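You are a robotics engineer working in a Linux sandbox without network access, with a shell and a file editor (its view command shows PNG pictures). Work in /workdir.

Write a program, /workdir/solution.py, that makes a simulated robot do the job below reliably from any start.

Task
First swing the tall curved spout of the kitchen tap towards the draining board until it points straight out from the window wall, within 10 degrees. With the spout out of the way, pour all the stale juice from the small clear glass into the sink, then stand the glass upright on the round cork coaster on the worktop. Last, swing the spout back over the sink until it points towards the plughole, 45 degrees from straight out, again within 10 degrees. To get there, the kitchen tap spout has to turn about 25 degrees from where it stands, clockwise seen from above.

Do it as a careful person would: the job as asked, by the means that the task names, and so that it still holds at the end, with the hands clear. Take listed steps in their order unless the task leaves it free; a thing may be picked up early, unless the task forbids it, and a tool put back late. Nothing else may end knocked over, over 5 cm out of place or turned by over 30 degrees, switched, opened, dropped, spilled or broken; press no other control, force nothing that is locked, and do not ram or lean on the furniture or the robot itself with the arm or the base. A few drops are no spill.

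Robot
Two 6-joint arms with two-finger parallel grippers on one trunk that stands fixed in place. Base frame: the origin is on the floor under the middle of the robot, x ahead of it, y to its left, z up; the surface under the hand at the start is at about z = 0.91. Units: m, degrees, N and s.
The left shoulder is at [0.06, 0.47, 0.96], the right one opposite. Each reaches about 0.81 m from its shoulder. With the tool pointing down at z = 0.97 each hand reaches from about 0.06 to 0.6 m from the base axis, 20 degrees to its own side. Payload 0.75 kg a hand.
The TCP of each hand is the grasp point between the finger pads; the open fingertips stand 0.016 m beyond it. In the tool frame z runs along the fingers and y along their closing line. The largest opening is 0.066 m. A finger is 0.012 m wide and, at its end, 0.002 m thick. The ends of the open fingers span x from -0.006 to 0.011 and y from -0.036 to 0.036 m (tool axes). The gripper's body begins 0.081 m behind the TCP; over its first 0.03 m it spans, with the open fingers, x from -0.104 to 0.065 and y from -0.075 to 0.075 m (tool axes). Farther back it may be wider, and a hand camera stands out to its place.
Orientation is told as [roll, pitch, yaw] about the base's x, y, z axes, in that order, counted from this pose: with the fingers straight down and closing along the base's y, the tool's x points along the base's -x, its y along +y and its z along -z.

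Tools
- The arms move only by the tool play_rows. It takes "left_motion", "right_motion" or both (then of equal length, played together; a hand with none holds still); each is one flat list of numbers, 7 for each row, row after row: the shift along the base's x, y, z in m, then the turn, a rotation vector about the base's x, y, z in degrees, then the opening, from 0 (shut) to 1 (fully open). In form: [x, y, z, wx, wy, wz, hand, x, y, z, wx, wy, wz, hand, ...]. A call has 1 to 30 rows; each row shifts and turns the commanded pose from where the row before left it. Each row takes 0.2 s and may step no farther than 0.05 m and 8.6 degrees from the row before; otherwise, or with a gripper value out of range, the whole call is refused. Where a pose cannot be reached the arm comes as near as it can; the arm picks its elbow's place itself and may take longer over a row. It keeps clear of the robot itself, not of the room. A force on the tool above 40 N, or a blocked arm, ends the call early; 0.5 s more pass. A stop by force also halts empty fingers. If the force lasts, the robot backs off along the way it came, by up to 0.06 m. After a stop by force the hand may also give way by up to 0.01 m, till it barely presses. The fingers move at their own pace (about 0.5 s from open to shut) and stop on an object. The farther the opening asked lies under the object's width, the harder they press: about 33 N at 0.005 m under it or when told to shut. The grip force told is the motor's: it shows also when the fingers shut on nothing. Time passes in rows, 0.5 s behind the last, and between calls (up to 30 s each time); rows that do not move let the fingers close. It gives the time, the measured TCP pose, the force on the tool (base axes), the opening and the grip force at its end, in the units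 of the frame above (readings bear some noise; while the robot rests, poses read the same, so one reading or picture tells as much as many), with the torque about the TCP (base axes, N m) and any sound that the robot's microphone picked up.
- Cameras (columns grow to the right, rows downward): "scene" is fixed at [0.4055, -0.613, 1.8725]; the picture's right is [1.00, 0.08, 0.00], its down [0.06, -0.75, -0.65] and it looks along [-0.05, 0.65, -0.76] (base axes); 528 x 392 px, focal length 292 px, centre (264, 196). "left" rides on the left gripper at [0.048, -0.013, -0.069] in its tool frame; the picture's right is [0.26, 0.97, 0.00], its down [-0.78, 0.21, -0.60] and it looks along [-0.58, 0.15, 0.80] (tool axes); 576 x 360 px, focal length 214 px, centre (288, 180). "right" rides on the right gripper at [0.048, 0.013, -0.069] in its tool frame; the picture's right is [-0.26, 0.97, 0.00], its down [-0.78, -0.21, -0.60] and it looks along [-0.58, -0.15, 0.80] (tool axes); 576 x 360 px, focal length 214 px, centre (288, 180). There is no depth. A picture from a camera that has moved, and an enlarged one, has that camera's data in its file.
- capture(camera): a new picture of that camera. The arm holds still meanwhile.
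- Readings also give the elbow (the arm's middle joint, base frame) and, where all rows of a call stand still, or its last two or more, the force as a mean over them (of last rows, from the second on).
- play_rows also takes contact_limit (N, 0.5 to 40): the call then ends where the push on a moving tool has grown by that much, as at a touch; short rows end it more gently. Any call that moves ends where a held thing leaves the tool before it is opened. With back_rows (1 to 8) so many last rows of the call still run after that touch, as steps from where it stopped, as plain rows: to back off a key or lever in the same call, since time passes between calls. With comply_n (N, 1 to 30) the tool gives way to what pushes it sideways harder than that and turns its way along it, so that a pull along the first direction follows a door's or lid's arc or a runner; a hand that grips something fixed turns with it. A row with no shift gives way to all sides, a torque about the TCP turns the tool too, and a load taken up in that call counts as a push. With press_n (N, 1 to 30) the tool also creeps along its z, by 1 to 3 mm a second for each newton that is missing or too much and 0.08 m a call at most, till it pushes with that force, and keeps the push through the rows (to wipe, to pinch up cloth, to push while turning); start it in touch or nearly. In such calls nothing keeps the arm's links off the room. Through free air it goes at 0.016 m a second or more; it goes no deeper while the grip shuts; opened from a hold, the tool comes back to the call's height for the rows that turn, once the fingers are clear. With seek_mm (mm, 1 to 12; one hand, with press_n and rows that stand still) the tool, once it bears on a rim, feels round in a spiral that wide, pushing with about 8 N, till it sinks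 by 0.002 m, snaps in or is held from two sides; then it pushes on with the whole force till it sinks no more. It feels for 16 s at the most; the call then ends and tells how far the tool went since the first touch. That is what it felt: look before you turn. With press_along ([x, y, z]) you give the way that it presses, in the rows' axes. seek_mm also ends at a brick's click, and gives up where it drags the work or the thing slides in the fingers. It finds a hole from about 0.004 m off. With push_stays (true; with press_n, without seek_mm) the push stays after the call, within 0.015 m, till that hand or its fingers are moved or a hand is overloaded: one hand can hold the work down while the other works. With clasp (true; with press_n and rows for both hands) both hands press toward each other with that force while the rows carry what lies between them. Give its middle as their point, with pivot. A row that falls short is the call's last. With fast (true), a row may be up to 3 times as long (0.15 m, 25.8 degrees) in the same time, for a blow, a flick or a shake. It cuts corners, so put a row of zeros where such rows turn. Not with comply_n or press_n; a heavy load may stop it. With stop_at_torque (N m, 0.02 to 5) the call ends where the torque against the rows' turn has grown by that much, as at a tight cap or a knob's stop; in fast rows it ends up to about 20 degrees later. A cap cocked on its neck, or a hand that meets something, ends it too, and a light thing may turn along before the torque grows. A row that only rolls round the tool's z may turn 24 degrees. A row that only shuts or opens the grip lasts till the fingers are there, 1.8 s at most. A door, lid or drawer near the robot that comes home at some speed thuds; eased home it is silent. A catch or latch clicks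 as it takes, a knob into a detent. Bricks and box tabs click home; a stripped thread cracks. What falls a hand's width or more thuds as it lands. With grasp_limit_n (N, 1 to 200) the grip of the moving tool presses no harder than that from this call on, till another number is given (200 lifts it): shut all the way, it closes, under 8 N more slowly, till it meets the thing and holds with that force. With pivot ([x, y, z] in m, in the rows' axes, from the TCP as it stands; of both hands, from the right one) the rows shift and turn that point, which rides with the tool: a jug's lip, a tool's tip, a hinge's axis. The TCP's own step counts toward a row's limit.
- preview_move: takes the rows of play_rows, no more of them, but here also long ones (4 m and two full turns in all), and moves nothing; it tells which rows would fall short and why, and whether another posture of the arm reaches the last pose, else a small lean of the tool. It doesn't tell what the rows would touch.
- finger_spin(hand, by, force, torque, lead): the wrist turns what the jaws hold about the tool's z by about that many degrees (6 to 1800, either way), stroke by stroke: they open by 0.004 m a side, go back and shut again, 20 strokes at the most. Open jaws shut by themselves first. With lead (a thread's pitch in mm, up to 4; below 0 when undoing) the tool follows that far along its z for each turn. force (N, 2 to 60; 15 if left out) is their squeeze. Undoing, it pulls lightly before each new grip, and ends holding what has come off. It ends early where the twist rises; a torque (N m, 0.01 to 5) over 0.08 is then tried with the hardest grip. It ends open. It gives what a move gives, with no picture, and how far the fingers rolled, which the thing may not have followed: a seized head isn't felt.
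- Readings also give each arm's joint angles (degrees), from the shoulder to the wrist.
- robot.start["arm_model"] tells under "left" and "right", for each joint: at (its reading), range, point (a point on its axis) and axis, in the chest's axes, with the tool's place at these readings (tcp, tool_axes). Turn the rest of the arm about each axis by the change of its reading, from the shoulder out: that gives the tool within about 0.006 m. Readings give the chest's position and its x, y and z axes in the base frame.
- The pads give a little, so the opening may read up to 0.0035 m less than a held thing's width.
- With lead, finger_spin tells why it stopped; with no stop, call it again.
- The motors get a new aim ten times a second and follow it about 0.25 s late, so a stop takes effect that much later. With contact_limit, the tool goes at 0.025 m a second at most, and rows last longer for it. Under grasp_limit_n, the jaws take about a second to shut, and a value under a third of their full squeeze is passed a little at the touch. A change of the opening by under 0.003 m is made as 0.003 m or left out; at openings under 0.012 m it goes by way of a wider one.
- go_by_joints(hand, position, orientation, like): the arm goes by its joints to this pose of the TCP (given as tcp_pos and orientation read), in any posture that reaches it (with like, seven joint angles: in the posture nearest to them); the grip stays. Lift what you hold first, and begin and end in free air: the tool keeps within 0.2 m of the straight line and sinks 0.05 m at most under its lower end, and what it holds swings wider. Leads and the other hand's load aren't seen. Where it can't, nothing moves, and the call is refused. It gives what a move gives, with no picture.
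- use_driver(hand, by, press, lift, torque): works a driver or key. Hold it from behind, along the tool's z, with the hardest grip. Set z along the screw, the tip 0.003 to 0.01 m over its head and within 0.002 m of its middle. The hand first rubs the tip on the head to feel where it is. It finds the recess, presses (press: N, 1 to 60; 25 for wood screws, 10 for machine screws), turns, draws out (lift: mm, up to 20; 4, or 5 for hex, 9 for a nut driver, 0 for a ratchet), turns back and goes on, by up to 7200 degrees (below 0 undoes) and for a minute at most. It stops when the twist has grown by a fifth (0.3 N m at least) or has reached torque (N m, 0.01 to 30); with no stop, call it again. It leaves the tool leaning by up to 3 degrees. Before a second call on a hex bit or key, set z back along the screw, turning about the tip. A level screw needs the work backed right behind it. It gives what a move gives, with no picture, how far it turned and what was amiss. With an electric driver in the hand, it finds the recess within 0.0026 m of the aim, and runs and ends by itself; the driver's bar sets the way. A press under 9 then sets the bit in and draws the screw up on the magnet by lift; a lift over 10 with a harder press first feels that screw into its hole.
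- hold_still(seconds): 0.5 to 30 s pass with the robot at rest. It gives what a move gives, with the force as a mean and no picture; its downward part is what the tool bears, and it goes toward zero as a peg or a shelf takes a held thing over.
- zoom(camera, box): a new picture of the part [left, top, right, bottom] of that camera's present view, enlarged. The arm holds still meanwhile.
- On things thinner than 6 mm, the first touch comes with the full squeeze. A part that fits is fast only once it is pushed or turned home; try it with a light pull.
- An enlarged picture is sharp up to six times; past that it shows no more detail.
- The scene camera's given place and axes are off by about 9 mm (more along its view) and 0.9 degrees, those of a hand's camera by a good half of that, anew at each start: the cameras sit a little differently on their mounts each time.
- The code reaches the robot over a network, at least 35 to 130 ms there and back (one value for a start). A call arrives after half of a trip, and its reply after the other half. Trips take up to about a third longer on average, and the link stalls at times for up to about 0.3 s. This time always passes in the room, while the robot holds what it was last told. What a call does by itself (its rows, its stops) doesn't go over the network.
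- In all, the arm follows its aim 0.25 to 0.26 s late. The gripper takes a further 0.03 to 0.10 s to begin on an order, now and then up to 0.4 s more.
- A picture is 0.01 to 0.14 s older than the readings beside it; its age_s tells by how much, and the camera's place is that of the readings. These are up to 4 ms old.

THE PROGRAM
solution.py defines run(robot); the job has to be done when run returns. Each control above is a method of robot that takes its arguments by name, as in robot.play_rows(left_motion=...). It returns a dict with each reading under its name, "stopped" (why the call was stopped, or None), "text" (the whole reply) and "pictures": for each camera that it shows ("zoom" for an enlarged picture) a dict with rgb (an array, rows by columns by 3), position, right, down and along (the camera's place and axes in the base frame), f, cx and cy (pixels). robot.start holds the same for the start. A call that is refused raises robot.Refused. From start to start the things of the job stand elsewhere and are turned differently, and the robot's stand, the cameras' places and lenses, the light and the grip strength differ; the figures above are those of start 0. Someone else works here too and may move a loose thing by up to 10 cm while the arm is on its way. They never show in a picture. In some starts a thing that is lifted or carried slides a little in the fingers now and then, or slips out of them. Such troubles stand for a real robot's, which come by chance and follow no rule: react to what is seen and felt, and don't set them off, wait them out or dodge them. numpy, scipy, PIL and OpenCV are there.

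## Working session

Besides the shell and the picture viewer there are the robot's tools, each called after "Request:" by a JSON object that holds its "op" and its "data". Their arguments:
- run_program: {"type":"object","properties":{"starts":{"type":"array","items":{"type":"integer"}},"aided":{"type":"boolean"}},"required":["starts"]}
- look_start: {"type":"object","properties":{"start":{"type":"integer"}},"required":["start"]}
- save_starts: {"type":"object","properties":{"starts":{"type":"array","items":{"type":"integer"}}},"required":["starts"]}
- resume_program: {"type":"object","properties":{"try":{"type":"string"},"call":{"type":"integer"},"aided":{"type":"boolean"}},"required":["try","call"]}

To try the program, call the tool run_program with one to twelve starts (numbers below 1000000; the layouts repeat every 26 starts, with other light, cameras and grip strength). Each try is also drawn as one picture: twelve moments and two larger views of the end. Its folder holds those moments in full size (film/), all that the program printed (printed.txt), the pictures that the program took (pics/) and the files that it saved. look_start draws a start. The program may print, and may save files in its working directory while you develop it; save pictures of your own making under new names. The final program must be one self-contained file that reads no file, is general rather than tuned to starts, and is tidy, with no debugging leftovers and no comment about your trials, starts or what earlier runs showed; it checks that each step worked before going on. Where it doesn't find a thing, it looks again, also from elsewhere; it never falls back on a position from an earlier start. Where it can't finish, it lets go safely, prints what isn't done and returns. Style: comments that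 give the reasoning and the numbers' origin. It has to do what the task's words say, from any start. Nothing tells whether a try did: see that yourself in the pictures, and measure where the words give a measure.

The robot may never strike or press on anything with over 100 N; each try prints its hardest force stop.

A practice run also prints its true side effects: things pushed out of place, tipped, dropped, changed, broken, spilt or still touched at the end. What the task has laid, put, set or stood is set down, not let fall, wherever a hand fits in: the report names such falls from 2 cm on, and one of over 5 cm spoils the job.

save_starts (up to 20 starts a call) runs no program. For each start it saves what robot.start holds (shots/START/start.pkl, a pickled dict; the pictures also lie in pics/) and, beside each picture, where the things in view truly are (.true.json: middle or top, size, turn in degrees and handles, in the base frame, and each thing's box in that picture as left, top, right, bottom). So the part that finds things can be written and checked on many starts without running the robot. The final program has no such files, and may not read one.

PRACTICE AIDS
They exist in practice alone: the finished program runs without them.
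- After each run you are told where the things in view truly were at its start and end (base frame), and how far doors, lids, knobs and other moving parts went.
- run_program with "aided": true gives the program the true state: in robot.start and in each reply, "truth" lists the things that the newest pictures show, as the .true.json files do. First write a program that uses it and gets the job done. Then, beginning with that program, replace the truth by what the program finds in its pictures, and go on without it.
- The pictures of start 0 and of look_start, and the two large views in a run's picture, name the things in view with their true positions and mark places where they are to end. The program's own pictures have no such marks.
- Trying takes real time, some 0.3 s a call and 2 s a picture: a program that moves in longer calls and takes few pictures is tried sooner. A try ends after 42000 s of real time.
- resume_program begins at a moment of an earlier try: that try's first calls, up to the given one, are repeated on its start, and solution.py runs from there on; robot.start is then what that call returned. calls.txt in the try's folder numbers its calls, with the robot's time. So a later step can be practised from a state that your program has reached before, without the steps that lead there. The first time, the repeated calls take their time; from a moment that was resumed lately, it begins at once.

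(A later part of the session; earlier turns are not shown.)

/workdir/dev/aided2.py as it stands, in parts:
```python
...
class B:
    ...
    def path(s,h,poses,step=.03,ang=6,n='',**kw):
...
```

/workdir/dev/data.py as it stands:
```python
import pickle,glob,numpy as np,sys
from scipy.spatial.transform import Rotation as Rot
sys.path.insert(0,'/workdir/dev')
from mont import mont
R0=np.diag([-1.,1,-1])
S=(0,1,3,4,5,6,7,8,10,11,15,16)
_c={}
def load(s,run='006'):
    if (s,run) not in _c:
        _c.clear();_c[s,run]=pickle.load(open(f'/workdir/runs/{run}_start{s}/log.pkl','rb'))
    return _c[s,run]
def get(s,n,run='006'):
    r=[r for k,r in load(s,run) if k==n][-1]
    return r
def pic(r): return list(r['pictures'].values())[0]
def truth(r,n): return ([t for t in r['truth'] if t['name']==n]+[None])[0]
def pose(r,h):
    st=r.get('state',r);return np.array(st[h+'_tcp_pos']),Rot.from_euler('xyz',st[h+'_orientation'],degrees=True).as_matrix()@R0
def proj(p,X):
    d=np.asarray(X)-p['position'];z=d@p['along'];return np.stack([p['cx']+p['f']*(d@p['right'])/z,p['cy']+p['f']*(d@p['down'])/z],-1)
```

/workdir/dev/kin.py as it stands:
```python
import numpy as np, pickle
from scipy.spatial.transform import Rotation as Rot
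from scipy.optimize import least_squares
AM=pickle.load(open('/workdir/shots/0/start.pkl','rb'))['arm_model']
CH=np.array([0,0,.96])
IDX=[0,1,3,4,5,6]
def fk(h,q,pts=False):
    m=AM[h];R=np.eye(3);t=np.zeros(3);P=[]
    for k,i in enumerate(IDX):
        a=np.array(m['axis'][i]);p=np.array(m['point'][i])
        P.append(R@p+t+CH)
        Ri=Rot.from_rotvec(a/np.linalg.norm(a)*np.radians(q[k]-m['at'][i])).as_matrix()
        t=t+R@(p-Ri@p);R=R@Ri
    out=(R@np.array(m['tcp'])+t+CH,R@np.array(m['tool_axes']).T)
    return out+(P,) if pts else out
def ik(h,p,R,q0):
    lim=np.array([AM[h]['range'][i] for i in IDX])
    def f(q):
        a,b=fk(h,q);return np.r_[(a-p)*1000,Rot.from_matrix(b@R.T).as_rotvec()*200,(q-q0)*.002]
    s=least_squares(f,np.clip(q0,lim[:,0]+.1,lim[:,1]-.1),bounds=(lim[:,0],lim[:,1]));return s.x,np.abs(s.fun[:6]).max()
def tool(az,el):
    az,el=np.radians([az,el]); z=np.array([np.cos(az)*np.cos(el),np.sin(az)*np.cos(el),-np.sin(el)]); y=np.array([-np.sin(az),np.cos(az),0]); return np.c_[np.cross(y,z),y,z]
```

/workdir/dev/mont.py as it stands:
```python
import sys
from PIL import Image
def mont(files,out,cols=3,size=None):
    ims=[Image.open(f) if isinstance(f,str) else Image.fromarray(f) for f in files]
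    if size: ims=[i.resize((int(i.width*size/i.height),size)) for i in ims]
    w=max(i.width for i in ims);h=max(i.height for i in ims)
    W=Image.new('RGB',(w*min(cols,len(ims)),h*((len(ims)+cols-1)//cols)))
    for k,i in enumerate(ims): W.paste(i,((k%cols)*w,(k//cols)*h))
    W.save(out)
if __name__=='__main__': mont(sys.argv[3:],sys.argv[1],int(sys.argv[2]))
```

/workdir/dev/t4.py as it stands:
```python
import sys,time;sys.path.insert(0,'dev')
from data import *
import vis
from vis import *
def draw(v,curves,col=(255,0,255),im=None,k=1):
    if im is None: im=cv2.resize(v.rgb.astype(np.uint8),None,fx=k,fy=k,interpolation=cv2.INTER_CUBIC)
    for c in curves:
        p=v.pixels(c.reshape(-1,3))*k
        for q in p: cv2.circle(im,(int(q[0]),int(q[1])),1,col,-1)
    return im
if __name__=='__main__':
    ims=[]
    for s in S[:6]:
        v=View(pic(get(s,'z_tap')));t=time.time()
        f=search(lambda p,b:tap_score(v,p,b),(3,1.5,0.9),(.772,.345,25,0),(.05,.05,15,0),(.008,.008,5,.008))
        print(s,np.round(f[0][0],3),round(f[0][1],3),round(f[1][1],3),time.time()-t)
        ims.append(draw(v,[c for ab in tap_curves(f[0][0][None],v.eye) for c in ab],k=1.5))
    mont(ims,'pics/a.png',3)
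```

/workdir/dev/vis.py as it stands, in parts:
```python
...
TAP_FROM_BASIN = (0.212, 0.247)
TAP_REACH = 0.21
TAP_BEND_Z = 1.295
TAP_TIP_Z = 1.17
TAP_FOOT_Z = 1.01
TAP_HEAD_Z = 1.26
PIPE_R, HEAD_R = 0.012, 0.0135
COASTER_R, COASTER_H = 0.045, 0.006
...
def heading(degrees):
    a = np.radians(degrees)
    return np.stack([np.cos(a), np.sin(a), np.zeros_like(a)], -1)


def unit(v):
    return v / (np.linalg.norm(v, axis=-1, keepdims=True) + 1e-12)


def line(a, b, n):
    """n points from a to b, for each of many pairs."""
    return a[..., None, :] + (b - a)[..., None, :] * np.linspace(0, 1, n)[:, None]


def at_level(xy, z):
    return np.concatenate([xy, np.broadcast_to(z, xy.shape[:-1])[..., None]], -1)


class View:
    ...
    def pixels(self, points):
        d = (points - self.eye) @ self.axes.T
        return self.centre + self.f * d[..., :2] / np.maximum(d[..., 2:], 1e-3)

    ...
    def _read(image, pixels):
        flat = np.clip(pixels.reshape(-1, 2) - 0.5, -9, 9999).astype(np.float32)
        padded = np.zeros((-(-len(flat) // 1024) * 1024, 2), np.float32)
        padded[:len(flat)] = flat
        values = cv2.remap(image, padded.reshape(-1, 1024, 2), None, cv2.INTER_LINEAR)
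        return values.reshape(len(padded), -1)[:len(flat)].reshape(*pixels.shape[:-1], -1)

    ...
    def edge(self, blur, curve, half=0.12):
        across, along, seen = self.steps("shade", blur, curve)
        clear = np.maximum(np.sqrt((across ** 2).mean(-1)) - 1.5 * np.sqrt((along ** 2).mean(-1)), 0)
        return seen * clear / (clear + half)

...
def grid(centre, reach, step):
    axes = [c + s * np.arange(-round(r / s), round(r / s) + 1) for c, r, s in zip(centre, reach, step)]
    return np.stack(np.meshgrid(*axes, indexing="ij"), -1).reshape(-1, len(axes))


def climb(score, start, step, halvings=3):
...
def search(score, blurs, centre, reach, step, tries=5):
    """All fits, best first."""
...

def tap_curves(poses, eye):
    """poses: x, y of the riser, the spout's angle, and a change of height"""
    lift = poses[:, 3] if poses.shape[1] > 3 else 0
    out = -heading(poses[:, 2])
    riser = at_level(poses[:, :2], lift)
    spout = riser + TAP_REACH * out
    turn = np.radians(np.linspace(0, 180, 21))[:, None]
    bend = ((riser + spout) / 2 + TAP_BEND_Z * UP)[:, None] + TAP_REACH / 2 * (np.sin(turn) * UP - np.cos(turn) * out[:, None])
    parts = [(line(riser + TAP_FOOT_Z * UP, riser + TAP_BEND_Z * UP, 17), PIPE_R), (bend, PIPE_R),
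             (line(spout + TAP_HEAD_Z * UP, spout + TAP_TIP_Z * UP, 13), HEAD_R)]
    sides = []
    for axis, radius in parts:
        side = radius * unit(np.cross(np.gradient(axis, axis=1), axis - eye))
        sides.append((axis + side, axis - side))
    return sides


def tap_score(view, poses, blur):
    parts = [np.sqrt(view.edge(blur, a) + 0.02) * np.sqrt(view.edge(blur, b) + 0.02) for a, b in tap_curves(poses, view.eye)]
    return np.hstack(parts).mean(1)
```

View /workdir/pics/a.png

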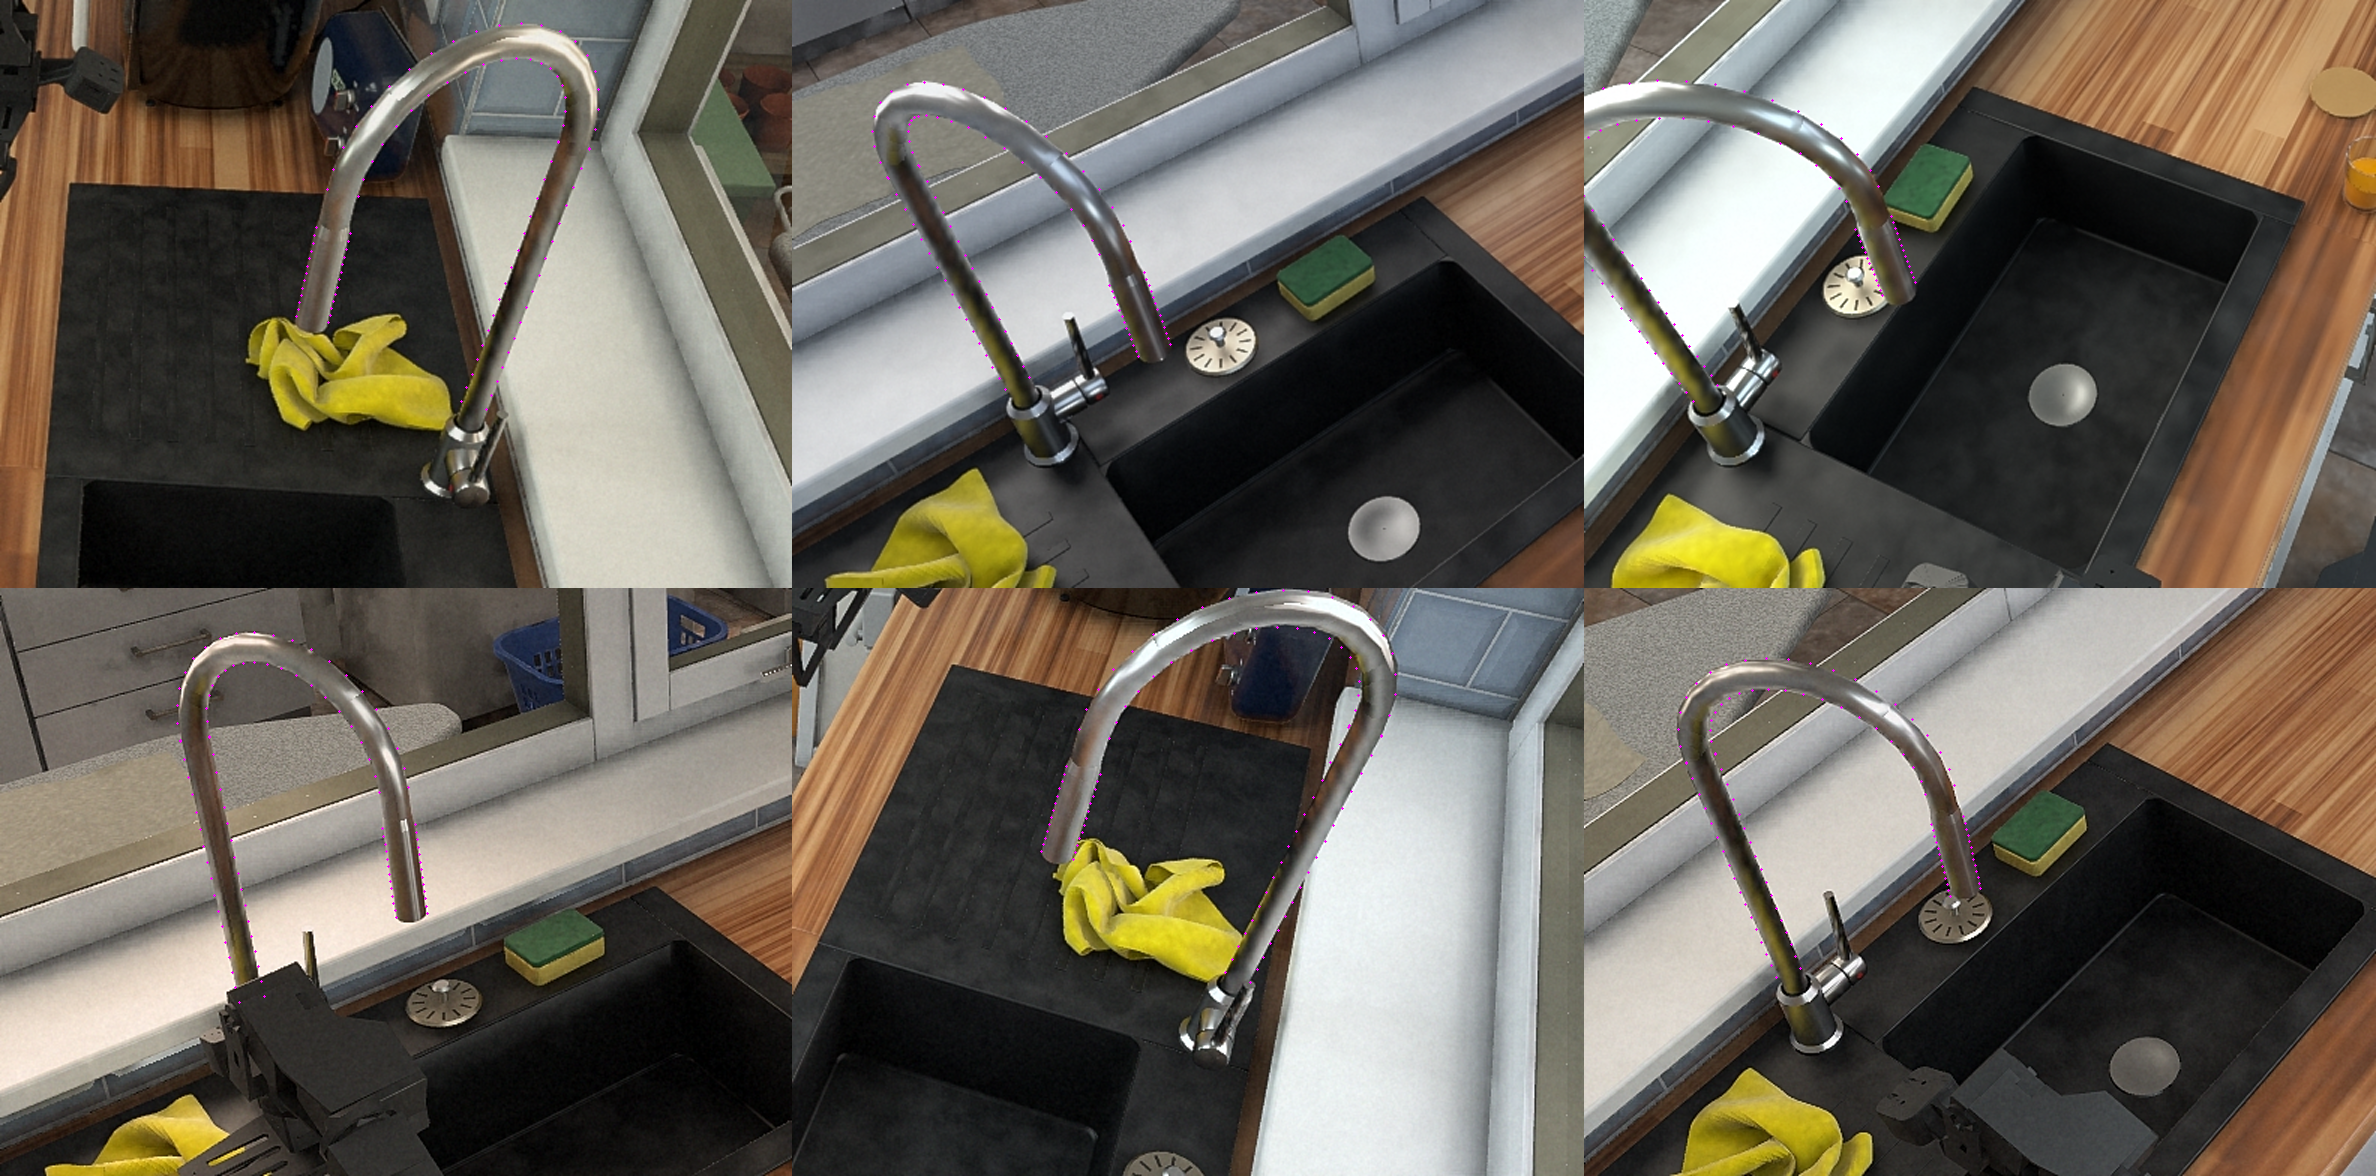

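```bash
cd /workdir && cat > dev/t5.py <<'EOF'
import sys,time;sys.path.insert(0,'dev')
from t4 import *
np.set_printoptions(suppress=True,linewidth=200)
D=[]
for s in S:
    D.append([(View(pic(get(s,n))),truth(get(s,n),'kitchen tap spout')['now']) for n in ('z_tap','t1z_tap','t2z_tap')])
def sc(d,p,b):
    return sum(tap_score(v,np.c_[p[:,0],p[:,1],np.full(len(p),a),p[:,2]],b) for v,a in d)/len(d)
P=[search(lambda p,b:sc(d,p,b),(3,1.5,.9),(.772,.345,0),(.04,.04,.04),(.008,)*3)[0][0] for d in D]
names=['TAP_REACH','PIPE_R','HEAD_R','TAP_HEAD_Z']
def total():
    return np.mean([climb(lambda p:sc(d,p,.9),p0,(.002,)*3,3)[1] for d,p0 in zip(D,P)])
for it in range(2):
  for n,st in zip(names[:3],(.002,.0005,.0005)):
    v0=getattr(vis,n);res=[]
    for k in range(-3,4):
        setattr(vis,n,v0+k*st);res.append(total())
    setattr(vis,n,v0+(np.argmax(res)-3)*st);print(n,getattr(vis,n),np.round(res,3))
    P=[climb(lambda p:sc(d,p,.9),p0,(.002,)*3,3)[0] for d,p0 in zip(D,P)]
print(np.round(P,3),np.mean(P,0),np.std(P,0))
for d,p in zip(D,P):
    out=[]
    for v,a in d:
        f=search(lambda p,b:tap_score(v,p,b),(3,1.5,0.9),(.772,.345,25,0),(.05,.05,35,0),(.008,.008,5,.008))
        out+=[round(f[0][0][2]-a,1),round(f[0][1],2)]
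    print(out)
EOF
python dev/t5.py
```

```text
TAP_REACH 0.214 [0.388 0.461 0.512 0.537 0.547 0.55  0.426]
PIPE_R 0.011 [0.578 0.584 0.572 0.551 0.516 0.453 0.367]
HEAD_R 0.012 [0.602 0.602 0.596 0.584 0.569 0.548 0.521]
TAP_REACH 0.212 [0.563 0.587 0.603 0.602 0.6   0.582 0.515]
PIPE_R 0.011 [0.56  0.577 0.595 0.603 0.596 0.574 0.527]
HEAD_R 0.012 [0.584 0.593 0.6   0.603 0.603 0.594 0.581]
[[ 0.803  0.345  0.002]
 [ 0.772  0.344 -0.023]
 [ 0.779  0.344  0.007]
 [ 0.772  0.348 -0.003]
 [ 0.769  0.365  0.016]
 [ 0.793  0.323 -0.025]
 [ 0.784  0.346 -0.009]
 [ 0.763  0.361  0.004]
 [ 0.779  0.355  0.002]
 [ 0.761  0.359  0.005]
 [ 0.769  0.345  0.016]
 [ 0.771  0.357 -0.004]] [ 0.7762125   0.34922917 -0.00098333] [0.01165285 0.01082051 0.01249544]
[np.float64(-1.0), 0.73, np.float64(-3.0), 0.74, np.float64(-1.3), 0.74]
[np.float64(0.4), 0.58, np.float64(1.3), 0.47, np.float64(1.4), 0.56]
[np.float64(0.6), 0.52, np.float64(1.7), 0.5, np.float64(0.2), 0.52]
[np.float64(1.1), 0.67, np.float64(0.5), 0.58, np.float64(0.5), 0.66]
[np.float64(-0.9), 0.73, np.float64(-0.5), 0.59, np.float64(-1.3), 0.66]
[np.float64(-2.2), 0.51, np.float64(-0.5), 0.51, np.float64(-0.4), 0.53]
[np.float64(0.6), 0.63, np.float64(-0.2), 0.61, np.float64(0.2), 0.61]
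[np.float64(2.0), 0.6, np.float64(1.3), 0.54, np.float64(1.6), 0.57]
[np.float64(0.1), 0.78, np.float64(-0.5), 0.7, np.float64(-2.2), 0.69]
[np.float64(0.8), 0.76, np.float64(-0.9), 0.73, np.float64(0.9), 0.71]
[np.float64(2.1), 0.57, np.float64(2.0), 0.4, np.float64(3.2), 0.53]
[np.float64(0.8), 0.8, np.float64(0.7), 0.77, np.float64(0.6), 0.78]
```

```bash
cd /workdir && cat > dev/t6.py <<'EOF'
import sys;sys.path.insert(0,'dev')
from kin import *
np.set_printoptions(suppress=True,linewidth=200,precision=0)
def hd(a): return np.array([np.cos(np.radians(a)),np.sin(np.radians(a)),0])
for z in (1.215,1.24):
 for el in (0,15,22,30):
  for off in (0,15,25):
    out=[]
    for al in (0,25,45):
        p=np.array([.772,.345,z])-.212*hd(al)
        rad=np.degrees(np.arctan2(p[1]-.47,p[0]-.06))
        R=tool(rad+off,el)
        for back in (0,.1):
            q,e=ik('left',p-back*hd(rad+off),R,np.array([15,0,80,-30*(off>0),30,0.]))
            out.append(f'{q[2]:4.0f}{q[3]:5.0f}{q[4]:4.0f}{"!" if e>1 else " "}')
    print(z,el,off,'|'.join(out))
EOF
python dev/t6.py
```

```text
1.215 0 0  107    0 -10 | 124    0  -8 |  97    0  -8 | 117    0  -9 |  81    0  -4 | 105    0  -9 
1.215 0 15  105 -110  26 | 121 -103  35 |  95 -108  24 | 113 -106  32 |  78  -99  22 | 101 -106  29 
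1.215 0 25  101 -101  40 | 115  -97  53 |  91  -99  38 | 107  -98  49 |  73  -93  36 |  94  -98  45 
1.215 15 0   97   -0  15 | 114   -0  17 |  86   -0  17 | 106   -0  16 |  69   -0  21 |  95   -0  16 
1.215 15 15   95  -55  28 | 111  -62  36 |  84  -52  28 | 103  -62  33 |  66  -44  31 |  91  -58  32 
1.215 15 25   91  -66  41 | 105  -71  53 |  80  -62  41 |  97  -70  50 |  60  -56  42 |  84  -67  47 
1.215 22 0   90   -0  27 | 108   -0  28 |  80   -0  29 | 101   -0  27 |  61   -0  34 |  88   -0  27 
1.215 22 15   88  -39  35 | 105  -48  42 |  77  -36  36 |  97  -46  39 |  57  -31  41 |  84  -43  38 
1.215 22 25   85  -52  46 |  99  -59  56 |  73  -49  47 |  91  -58  53 |  51  -43  51 |  77  -54  51 
1.215 30 0   82   -0  40 | 101    0  40 |  70   -0  42 |  93   -0  39 |  48   -0  50 |  80   -0  41 
1.215 30 15   80  -27  46 |  98  -35  50 |  68  -25  48 |  90  -34  48 |  44  -22  55 |  76  -31  48 
1.215 30 25   77  -40  54 |  93  -48  61 |  63  -37  56 |  84  -46  59 |  35  -33  64 |  69  -42  59 
1.24 0 0  103    0  -5 | 120    0  -3 |  93    0  -4 | 113    0  -4 |  77   -1   0 | 101    0  -5 
1.24 0 15  101 -100  25 | 116  -96  34 |  91  -97  23 | 109  -98  31 |  74  -87  22 |  97  -98  28 
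1.24 0 25   97  -95  39 | 111  -94  53 |  86  -93  38 | 103  -94  49 |  68  -86  36 |  90  -93  45 
1.24 15 0   92   -0  20 | 109   -0  22 |  81   -0  22 | 101   -0  20 |  63   -0  26 |  89   -0  20 
1.24 15 15   89  -49  31 | 106  -57  39 |  79  -45  31 |  98  -56  36 |  60  -38  35 |  85  -52  34 
1.24 15 25   86  -61  43 | 100  -68  55 |  74  -58  43 |  92  -66  51 |  53  -51  46 |  78  -63  49 
1.24 22 0   85   -0  32 | 103    0  33 |  74   -0  34 |  95   -0  32 |  53   -0  40 |  83   -0  32 
1.24 22 15   83  -35  39 | 100  -44  45 |  71  -32  41 |  92  -42  43 |  49  -28  46 |  79  -39  42 
1.24 22 25   79  -48  49 |  94  -57  58 |  67  -45  50 |  86  -55  56 |  42  -40  56 |  71  -51  54 
1.24 30 0   76   -0  45 |  95    0  45 |  63   -0  48 |  87    0  44 |  37    0  57 |  74   -0  46 
1.24 30 15   74  -25  50 |  92  -33  54 |  61  -23  53 |  84  -31  52 |  31  -20  63 |  69  -28  53 
1.24 30 25   70  -37  58 |  87  -46  64 |  56  -35  61 |  78  -44  63 |  11  -30  75 |  62  -40  63 
```

```bash
cd /workdir && python - <<'EOF'
import re
s=open('dev/vis.py').read()
s=s[:s.index('def tap_curves')]
s=s.replace('TAP_REACH = 0.21','TAP_REACH = 0.212').replace('PIPE_R, HEAD_R = 0.012, 0.0135','PIPE_R, HEAD_R = 0.011, 0.012\nTAP_GRIP_Z = 1.22')
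s+='''def tap_curves(poses, eye):
    """poses: x, y, z of the place to grip, the spout's angle, leans."""
    grip, back = poses[:, :3], heading(poses[:, 3])
    up = unit(at_level(np.radians(poses[:, 4:6]), 1.0))
    back = unit(back - up * (back * up).sum(1, keepdims=True))
    def point(behind, z):
        return grip + behind * back + (z - TAP_GRIP_Z) * up
    turn = np.radians(np.linspace(0, 180, 21))[:, None]
    bend = point(TAP_REACH / 2, TAP_BEND_Z)[:, None] + TAP_REACH / 2 * (np.sin(turn) * up[:, None] + np.cos(turn) * back[:, None])
    parts = [(line(point(TAP_REACH, TAP_FOOT_Z), point(TAP_REACH, TAP_BEND_Z), 17), PIPE_R), (bend, PIPE_R),
             (line(point(0, TAP_HEAD_Z), point(0, TAP_TIP_Z), 15), HEAD_R)]
    sides = []
    for axis, radius in parts:
        side = radius * unit(np.cross(np.gradient(axis, axis=1), axis - eye))
        sides.append((axis + side, axis - side))
    return sides


def tap_score(view, poses, blur):
    parts = [np.sqrt((view.edge(blur, a) + 0.02) * (view.edge(blur, b) + 0.02)) for a, b in tap_curves(poses, view.eye)]
    return np.hstack(parts).mean(1)
'''
s=s.replace("axes = [c + s * np.arange(-round(r / s), round(r / s) + 1)","axes = [c + s * np.arange(-round(r / s), round(r / s) + 1)")
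open('dev/vis.py','w').write(s)
EOF
cat > dev/t7.py <<'EOF'
import sys,time;sys.path.insert(0,'dev')
from t4 import *
np.set_printoptions(suppress=True,linewidth=200)
ims=[]
for s in S:
    out=[]
    for n in ('t1far','t1pre','t1at'):
        r=get(s,n);v=View(pic(r));t=time.time()
        g=np.array([.772,.345,1.22])-.212*heading(25.)
        f=search(lambda p,b:tap_score(v,p,b),(3,1.5,0.9),(*g,25,0,0),(.04,.04,.04,8,6,0),(.013,.004,.013,2,3,3),tries=6)
        out.append(f'{np.round((f[0][0][:3]-g)*1000)} {np.round(f[0][0][3:])} {f[0][1]:.2f}')
        if n=='t1far': ims.append(draw(v,[c for ab in tap_curves(f[0][0][None],v.eye) for c in ab]))
    print(s,' | '.join(out),round(time.time()-t,1))
mont(ims,'pics/a.png',4)
EOF
python dev/t7.py
```

```text
0 [34.  7.  5.] [26. -6.  2.] 0.62 | [49. 41. 10.] [20. -1.  1.] 0.54 | [20. 21. 32.] [25. -1.  2.] 0.41 1.6
1 [50.  7. 43.] [27.  3. -1.] 0.59 | [54. 32. 61.] [20.  3. -0.] 0.55 | [55.  1. 52.] [30. -7. -2.] 0.52 1.6
3 [40.  2. 19.] [24. -3. -0.] 0.55 | [54. 28. 49.] [21. 10.  1.] 0.56 | [59. 28. 61.] [21. -0.  0.] 0.52 1.7
4 [29.  1. 30.] [27. -1. -0.] 0.57 | [23. 19. 52.] [20.  9. -1.] 0.54 | [33.  3. 19.] [25. -8. -2.] 0.53 1.6
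5 [24.  2.  9.] [27. -6.  3.] 0.62 | [35.  3. 49.] [26. -3.  3.] 0.54 | [13.  5. 16.] [24. -3.  4.] 0.47 1.6
6 [24.  1. 12.] [25. -4.  0.] 0.59 | [47. 26. 41.] [21.  4. -0.] 0.55 | [63. 31. 58.] [23.  5.  2.] 0.52 1.7
7 [28. 19.  4.] [26. -7. -1.] 0.54 | [65. 42. 19.] [20. -8.  0.] 0.54 | [53. 13. 25.] [18. -6.  0.] 0.36 1.7
8 [-13.  -3.  23.] [25.  8.  0.] 0.53 | [17. -5. 47.] [26.  1. -3.] 0.57 | [54. 16. 50.] [24.  1. -0.] 0.52 1.6
10 [  7. -16.  32.] [24. -4.  0.] 0.66 | [ 39. -20.  66.] [23. -7. -2.] 0.59 | [45. 17. 42.] [19.  5. -0.] 0.58 1.5
11 [38. 10.  2.] [29. -4.  3.] 0.57 | [68. 15. 55.] [28. -4.  5.] 0.56 | [57. 31. 60.] [20.  8.  8.] 0.54 1.6
15 [13. -0.  5.] [25. -2.  4.] 0.57 | [58.  7. 48.] [28.  2.  5.] 0.59 | [25.  7. 11.] [24. -7.  2.] 0.47 1.6
16 [ 22. -15.  27.] [24. -2. -3.] 0.60 | [ 41. -23.  59.] [27.  0. -5.] 0.60 | [50. 11. 22.] [19.  6. -2.] 0.51 1.8
```

View /workdir/pics/a.png

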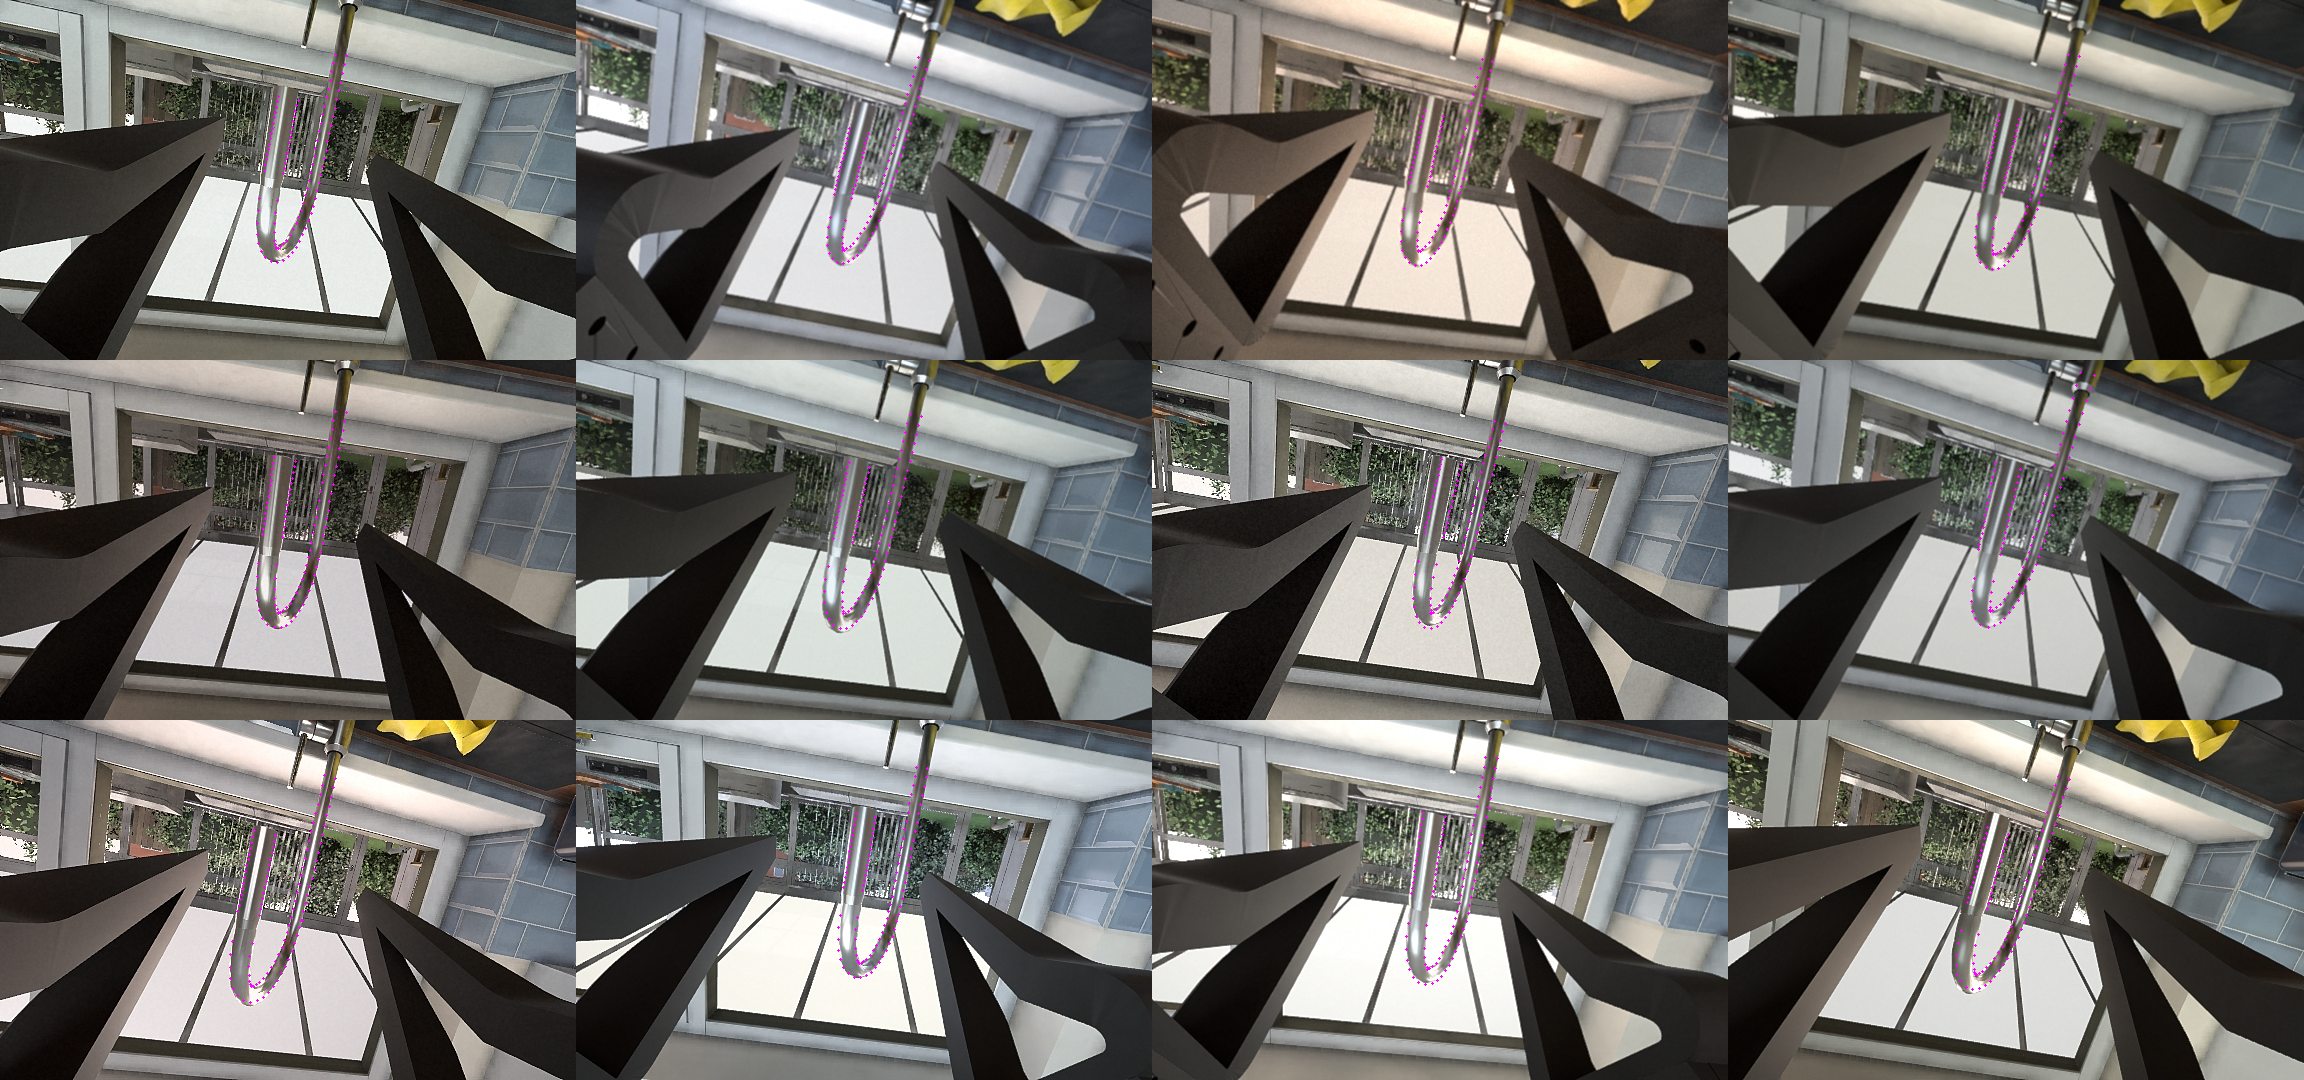

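```bash
cd /workdir && python -c "
import sys;sys.path.insert(0,'dev')
from data import *
ims=[]
for s in (0,3,7,11):
    ims+=[pic(get(s,n))['rgb'] for n in ('g2','g3','g4','g6')]
mont(ims,'pics/a.png',4)
"
```

```text
(no output)
```

View /workdir/pics/a.png

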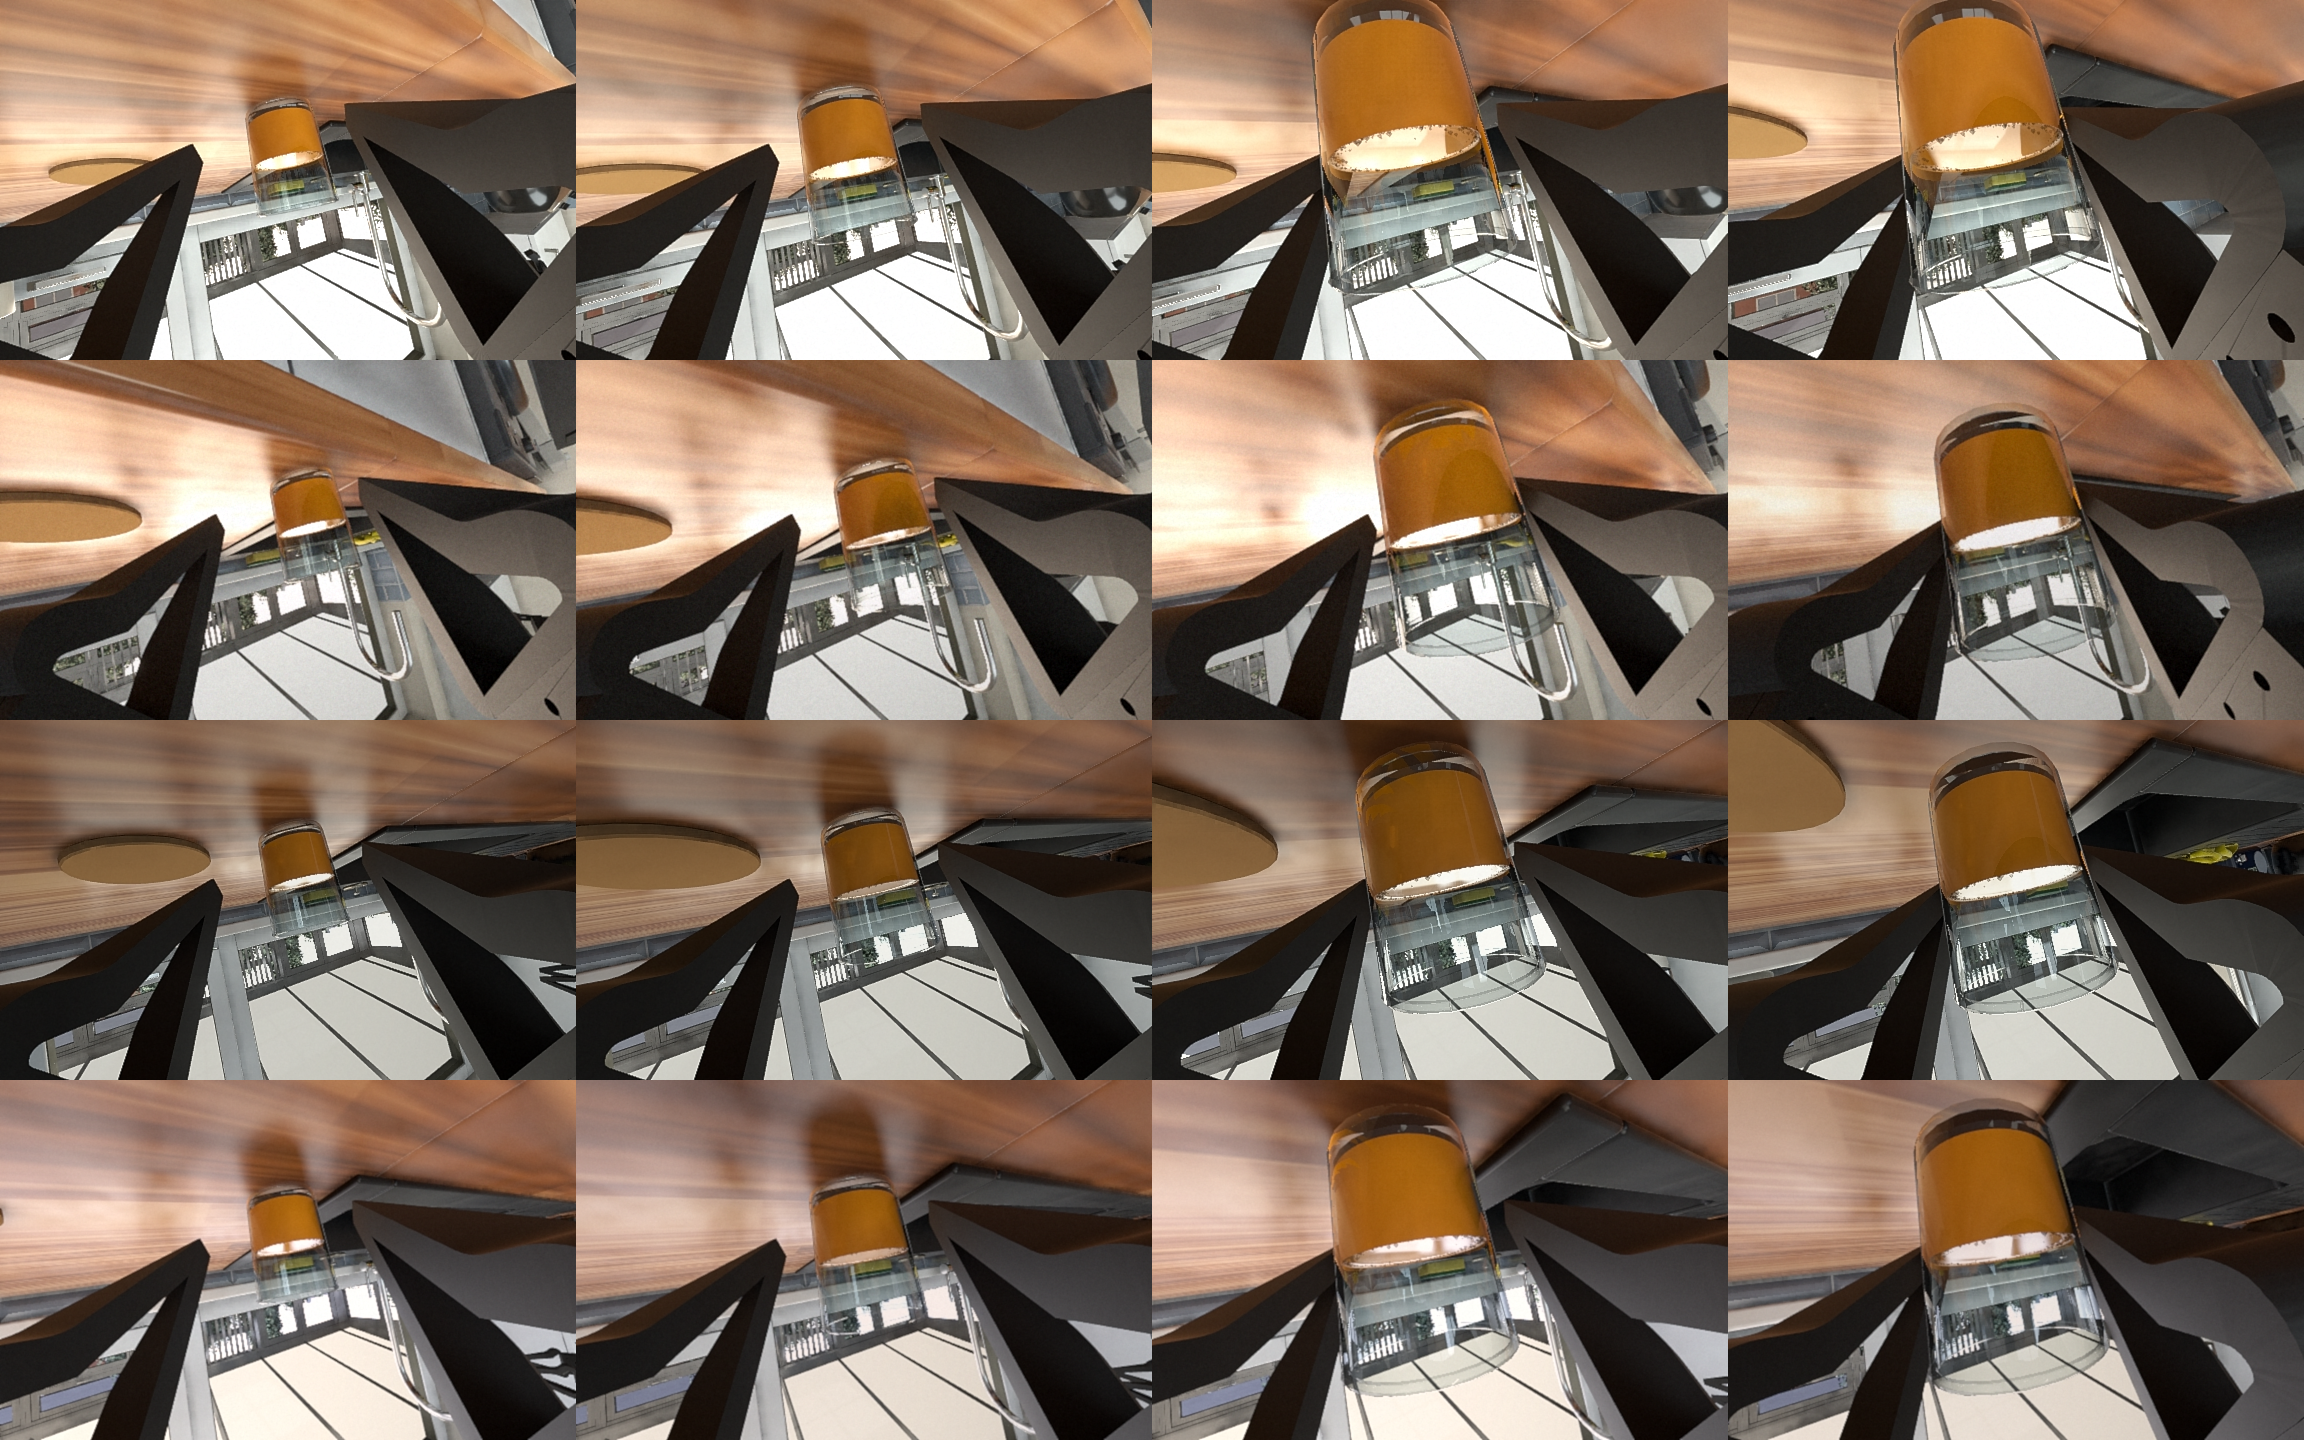

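```bash
cd /workdir && cat > dev/t8.py <<'EOF'
import sys,time;sys.path.insert(0,'dev')
from t4 import *
ims=[]
X,Z=np.meshgrid(np.arange(-.04,.04,.0002),np.arange(-.04,.04,.0002),indexing='ij')
acc={1:[],-1:[]}
for s in range(40):
    st=pickle.load(open(f'shots/{s}/start.pkl','rb'));v=View(st['pictures']['right']);p,R=pose(st,'right')
    if s<3: print((v.eye-p)@R, v.axes@R, v.f)
    for sg in (1,-1):
        P=np.stack([X,np.full_like(X,sg*.033),Z],-1)@R.T+p
        acc[sg].append(View._read(v.rgb,v.pixels(P)))
for sg in (1,-1):
    for im in [np.median(acc[sg],0)]+acc[sg][:3]:
        im=np.ascontiguousarray(im.astype(np.uint8))
        for k in range(0,400,50): cv2.line(im,(k,0),(k,399),(0,120,255),1);cv2.line(im,(0,k),(399,k),(0,120,255),1)
        ims.append(im)
mont(ims,'pics/a.png',4)
EOF
python dev/t8.py
```

```text
[ 0.04784241  0.01300425 -0.06952786] [[-0.25669046  0.96645207  0.00164276]
 [-0.77593048 -0.20511917 -0.59652982]
 [-0.57614514 -0.15439935  0.80252607]] 213.6
[ 0.04754119  0.01256147 -0.06927405] [[-0.2552095   0.96686066  0.00177629]
 [-0.7753263  -0.20360265 -0.59781334]
 [-0.5776336  -0.15400214  0.80165652]] 213.6
[ 0.04756168  0.0128     -0.06895191] [[-0.25729176  0.9664     -0.0022472 ]
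 [-0.77488493 -0.2076     -0.59696545]
 [-0.57740866 -0.1519      0.80228771]] 213.6
```

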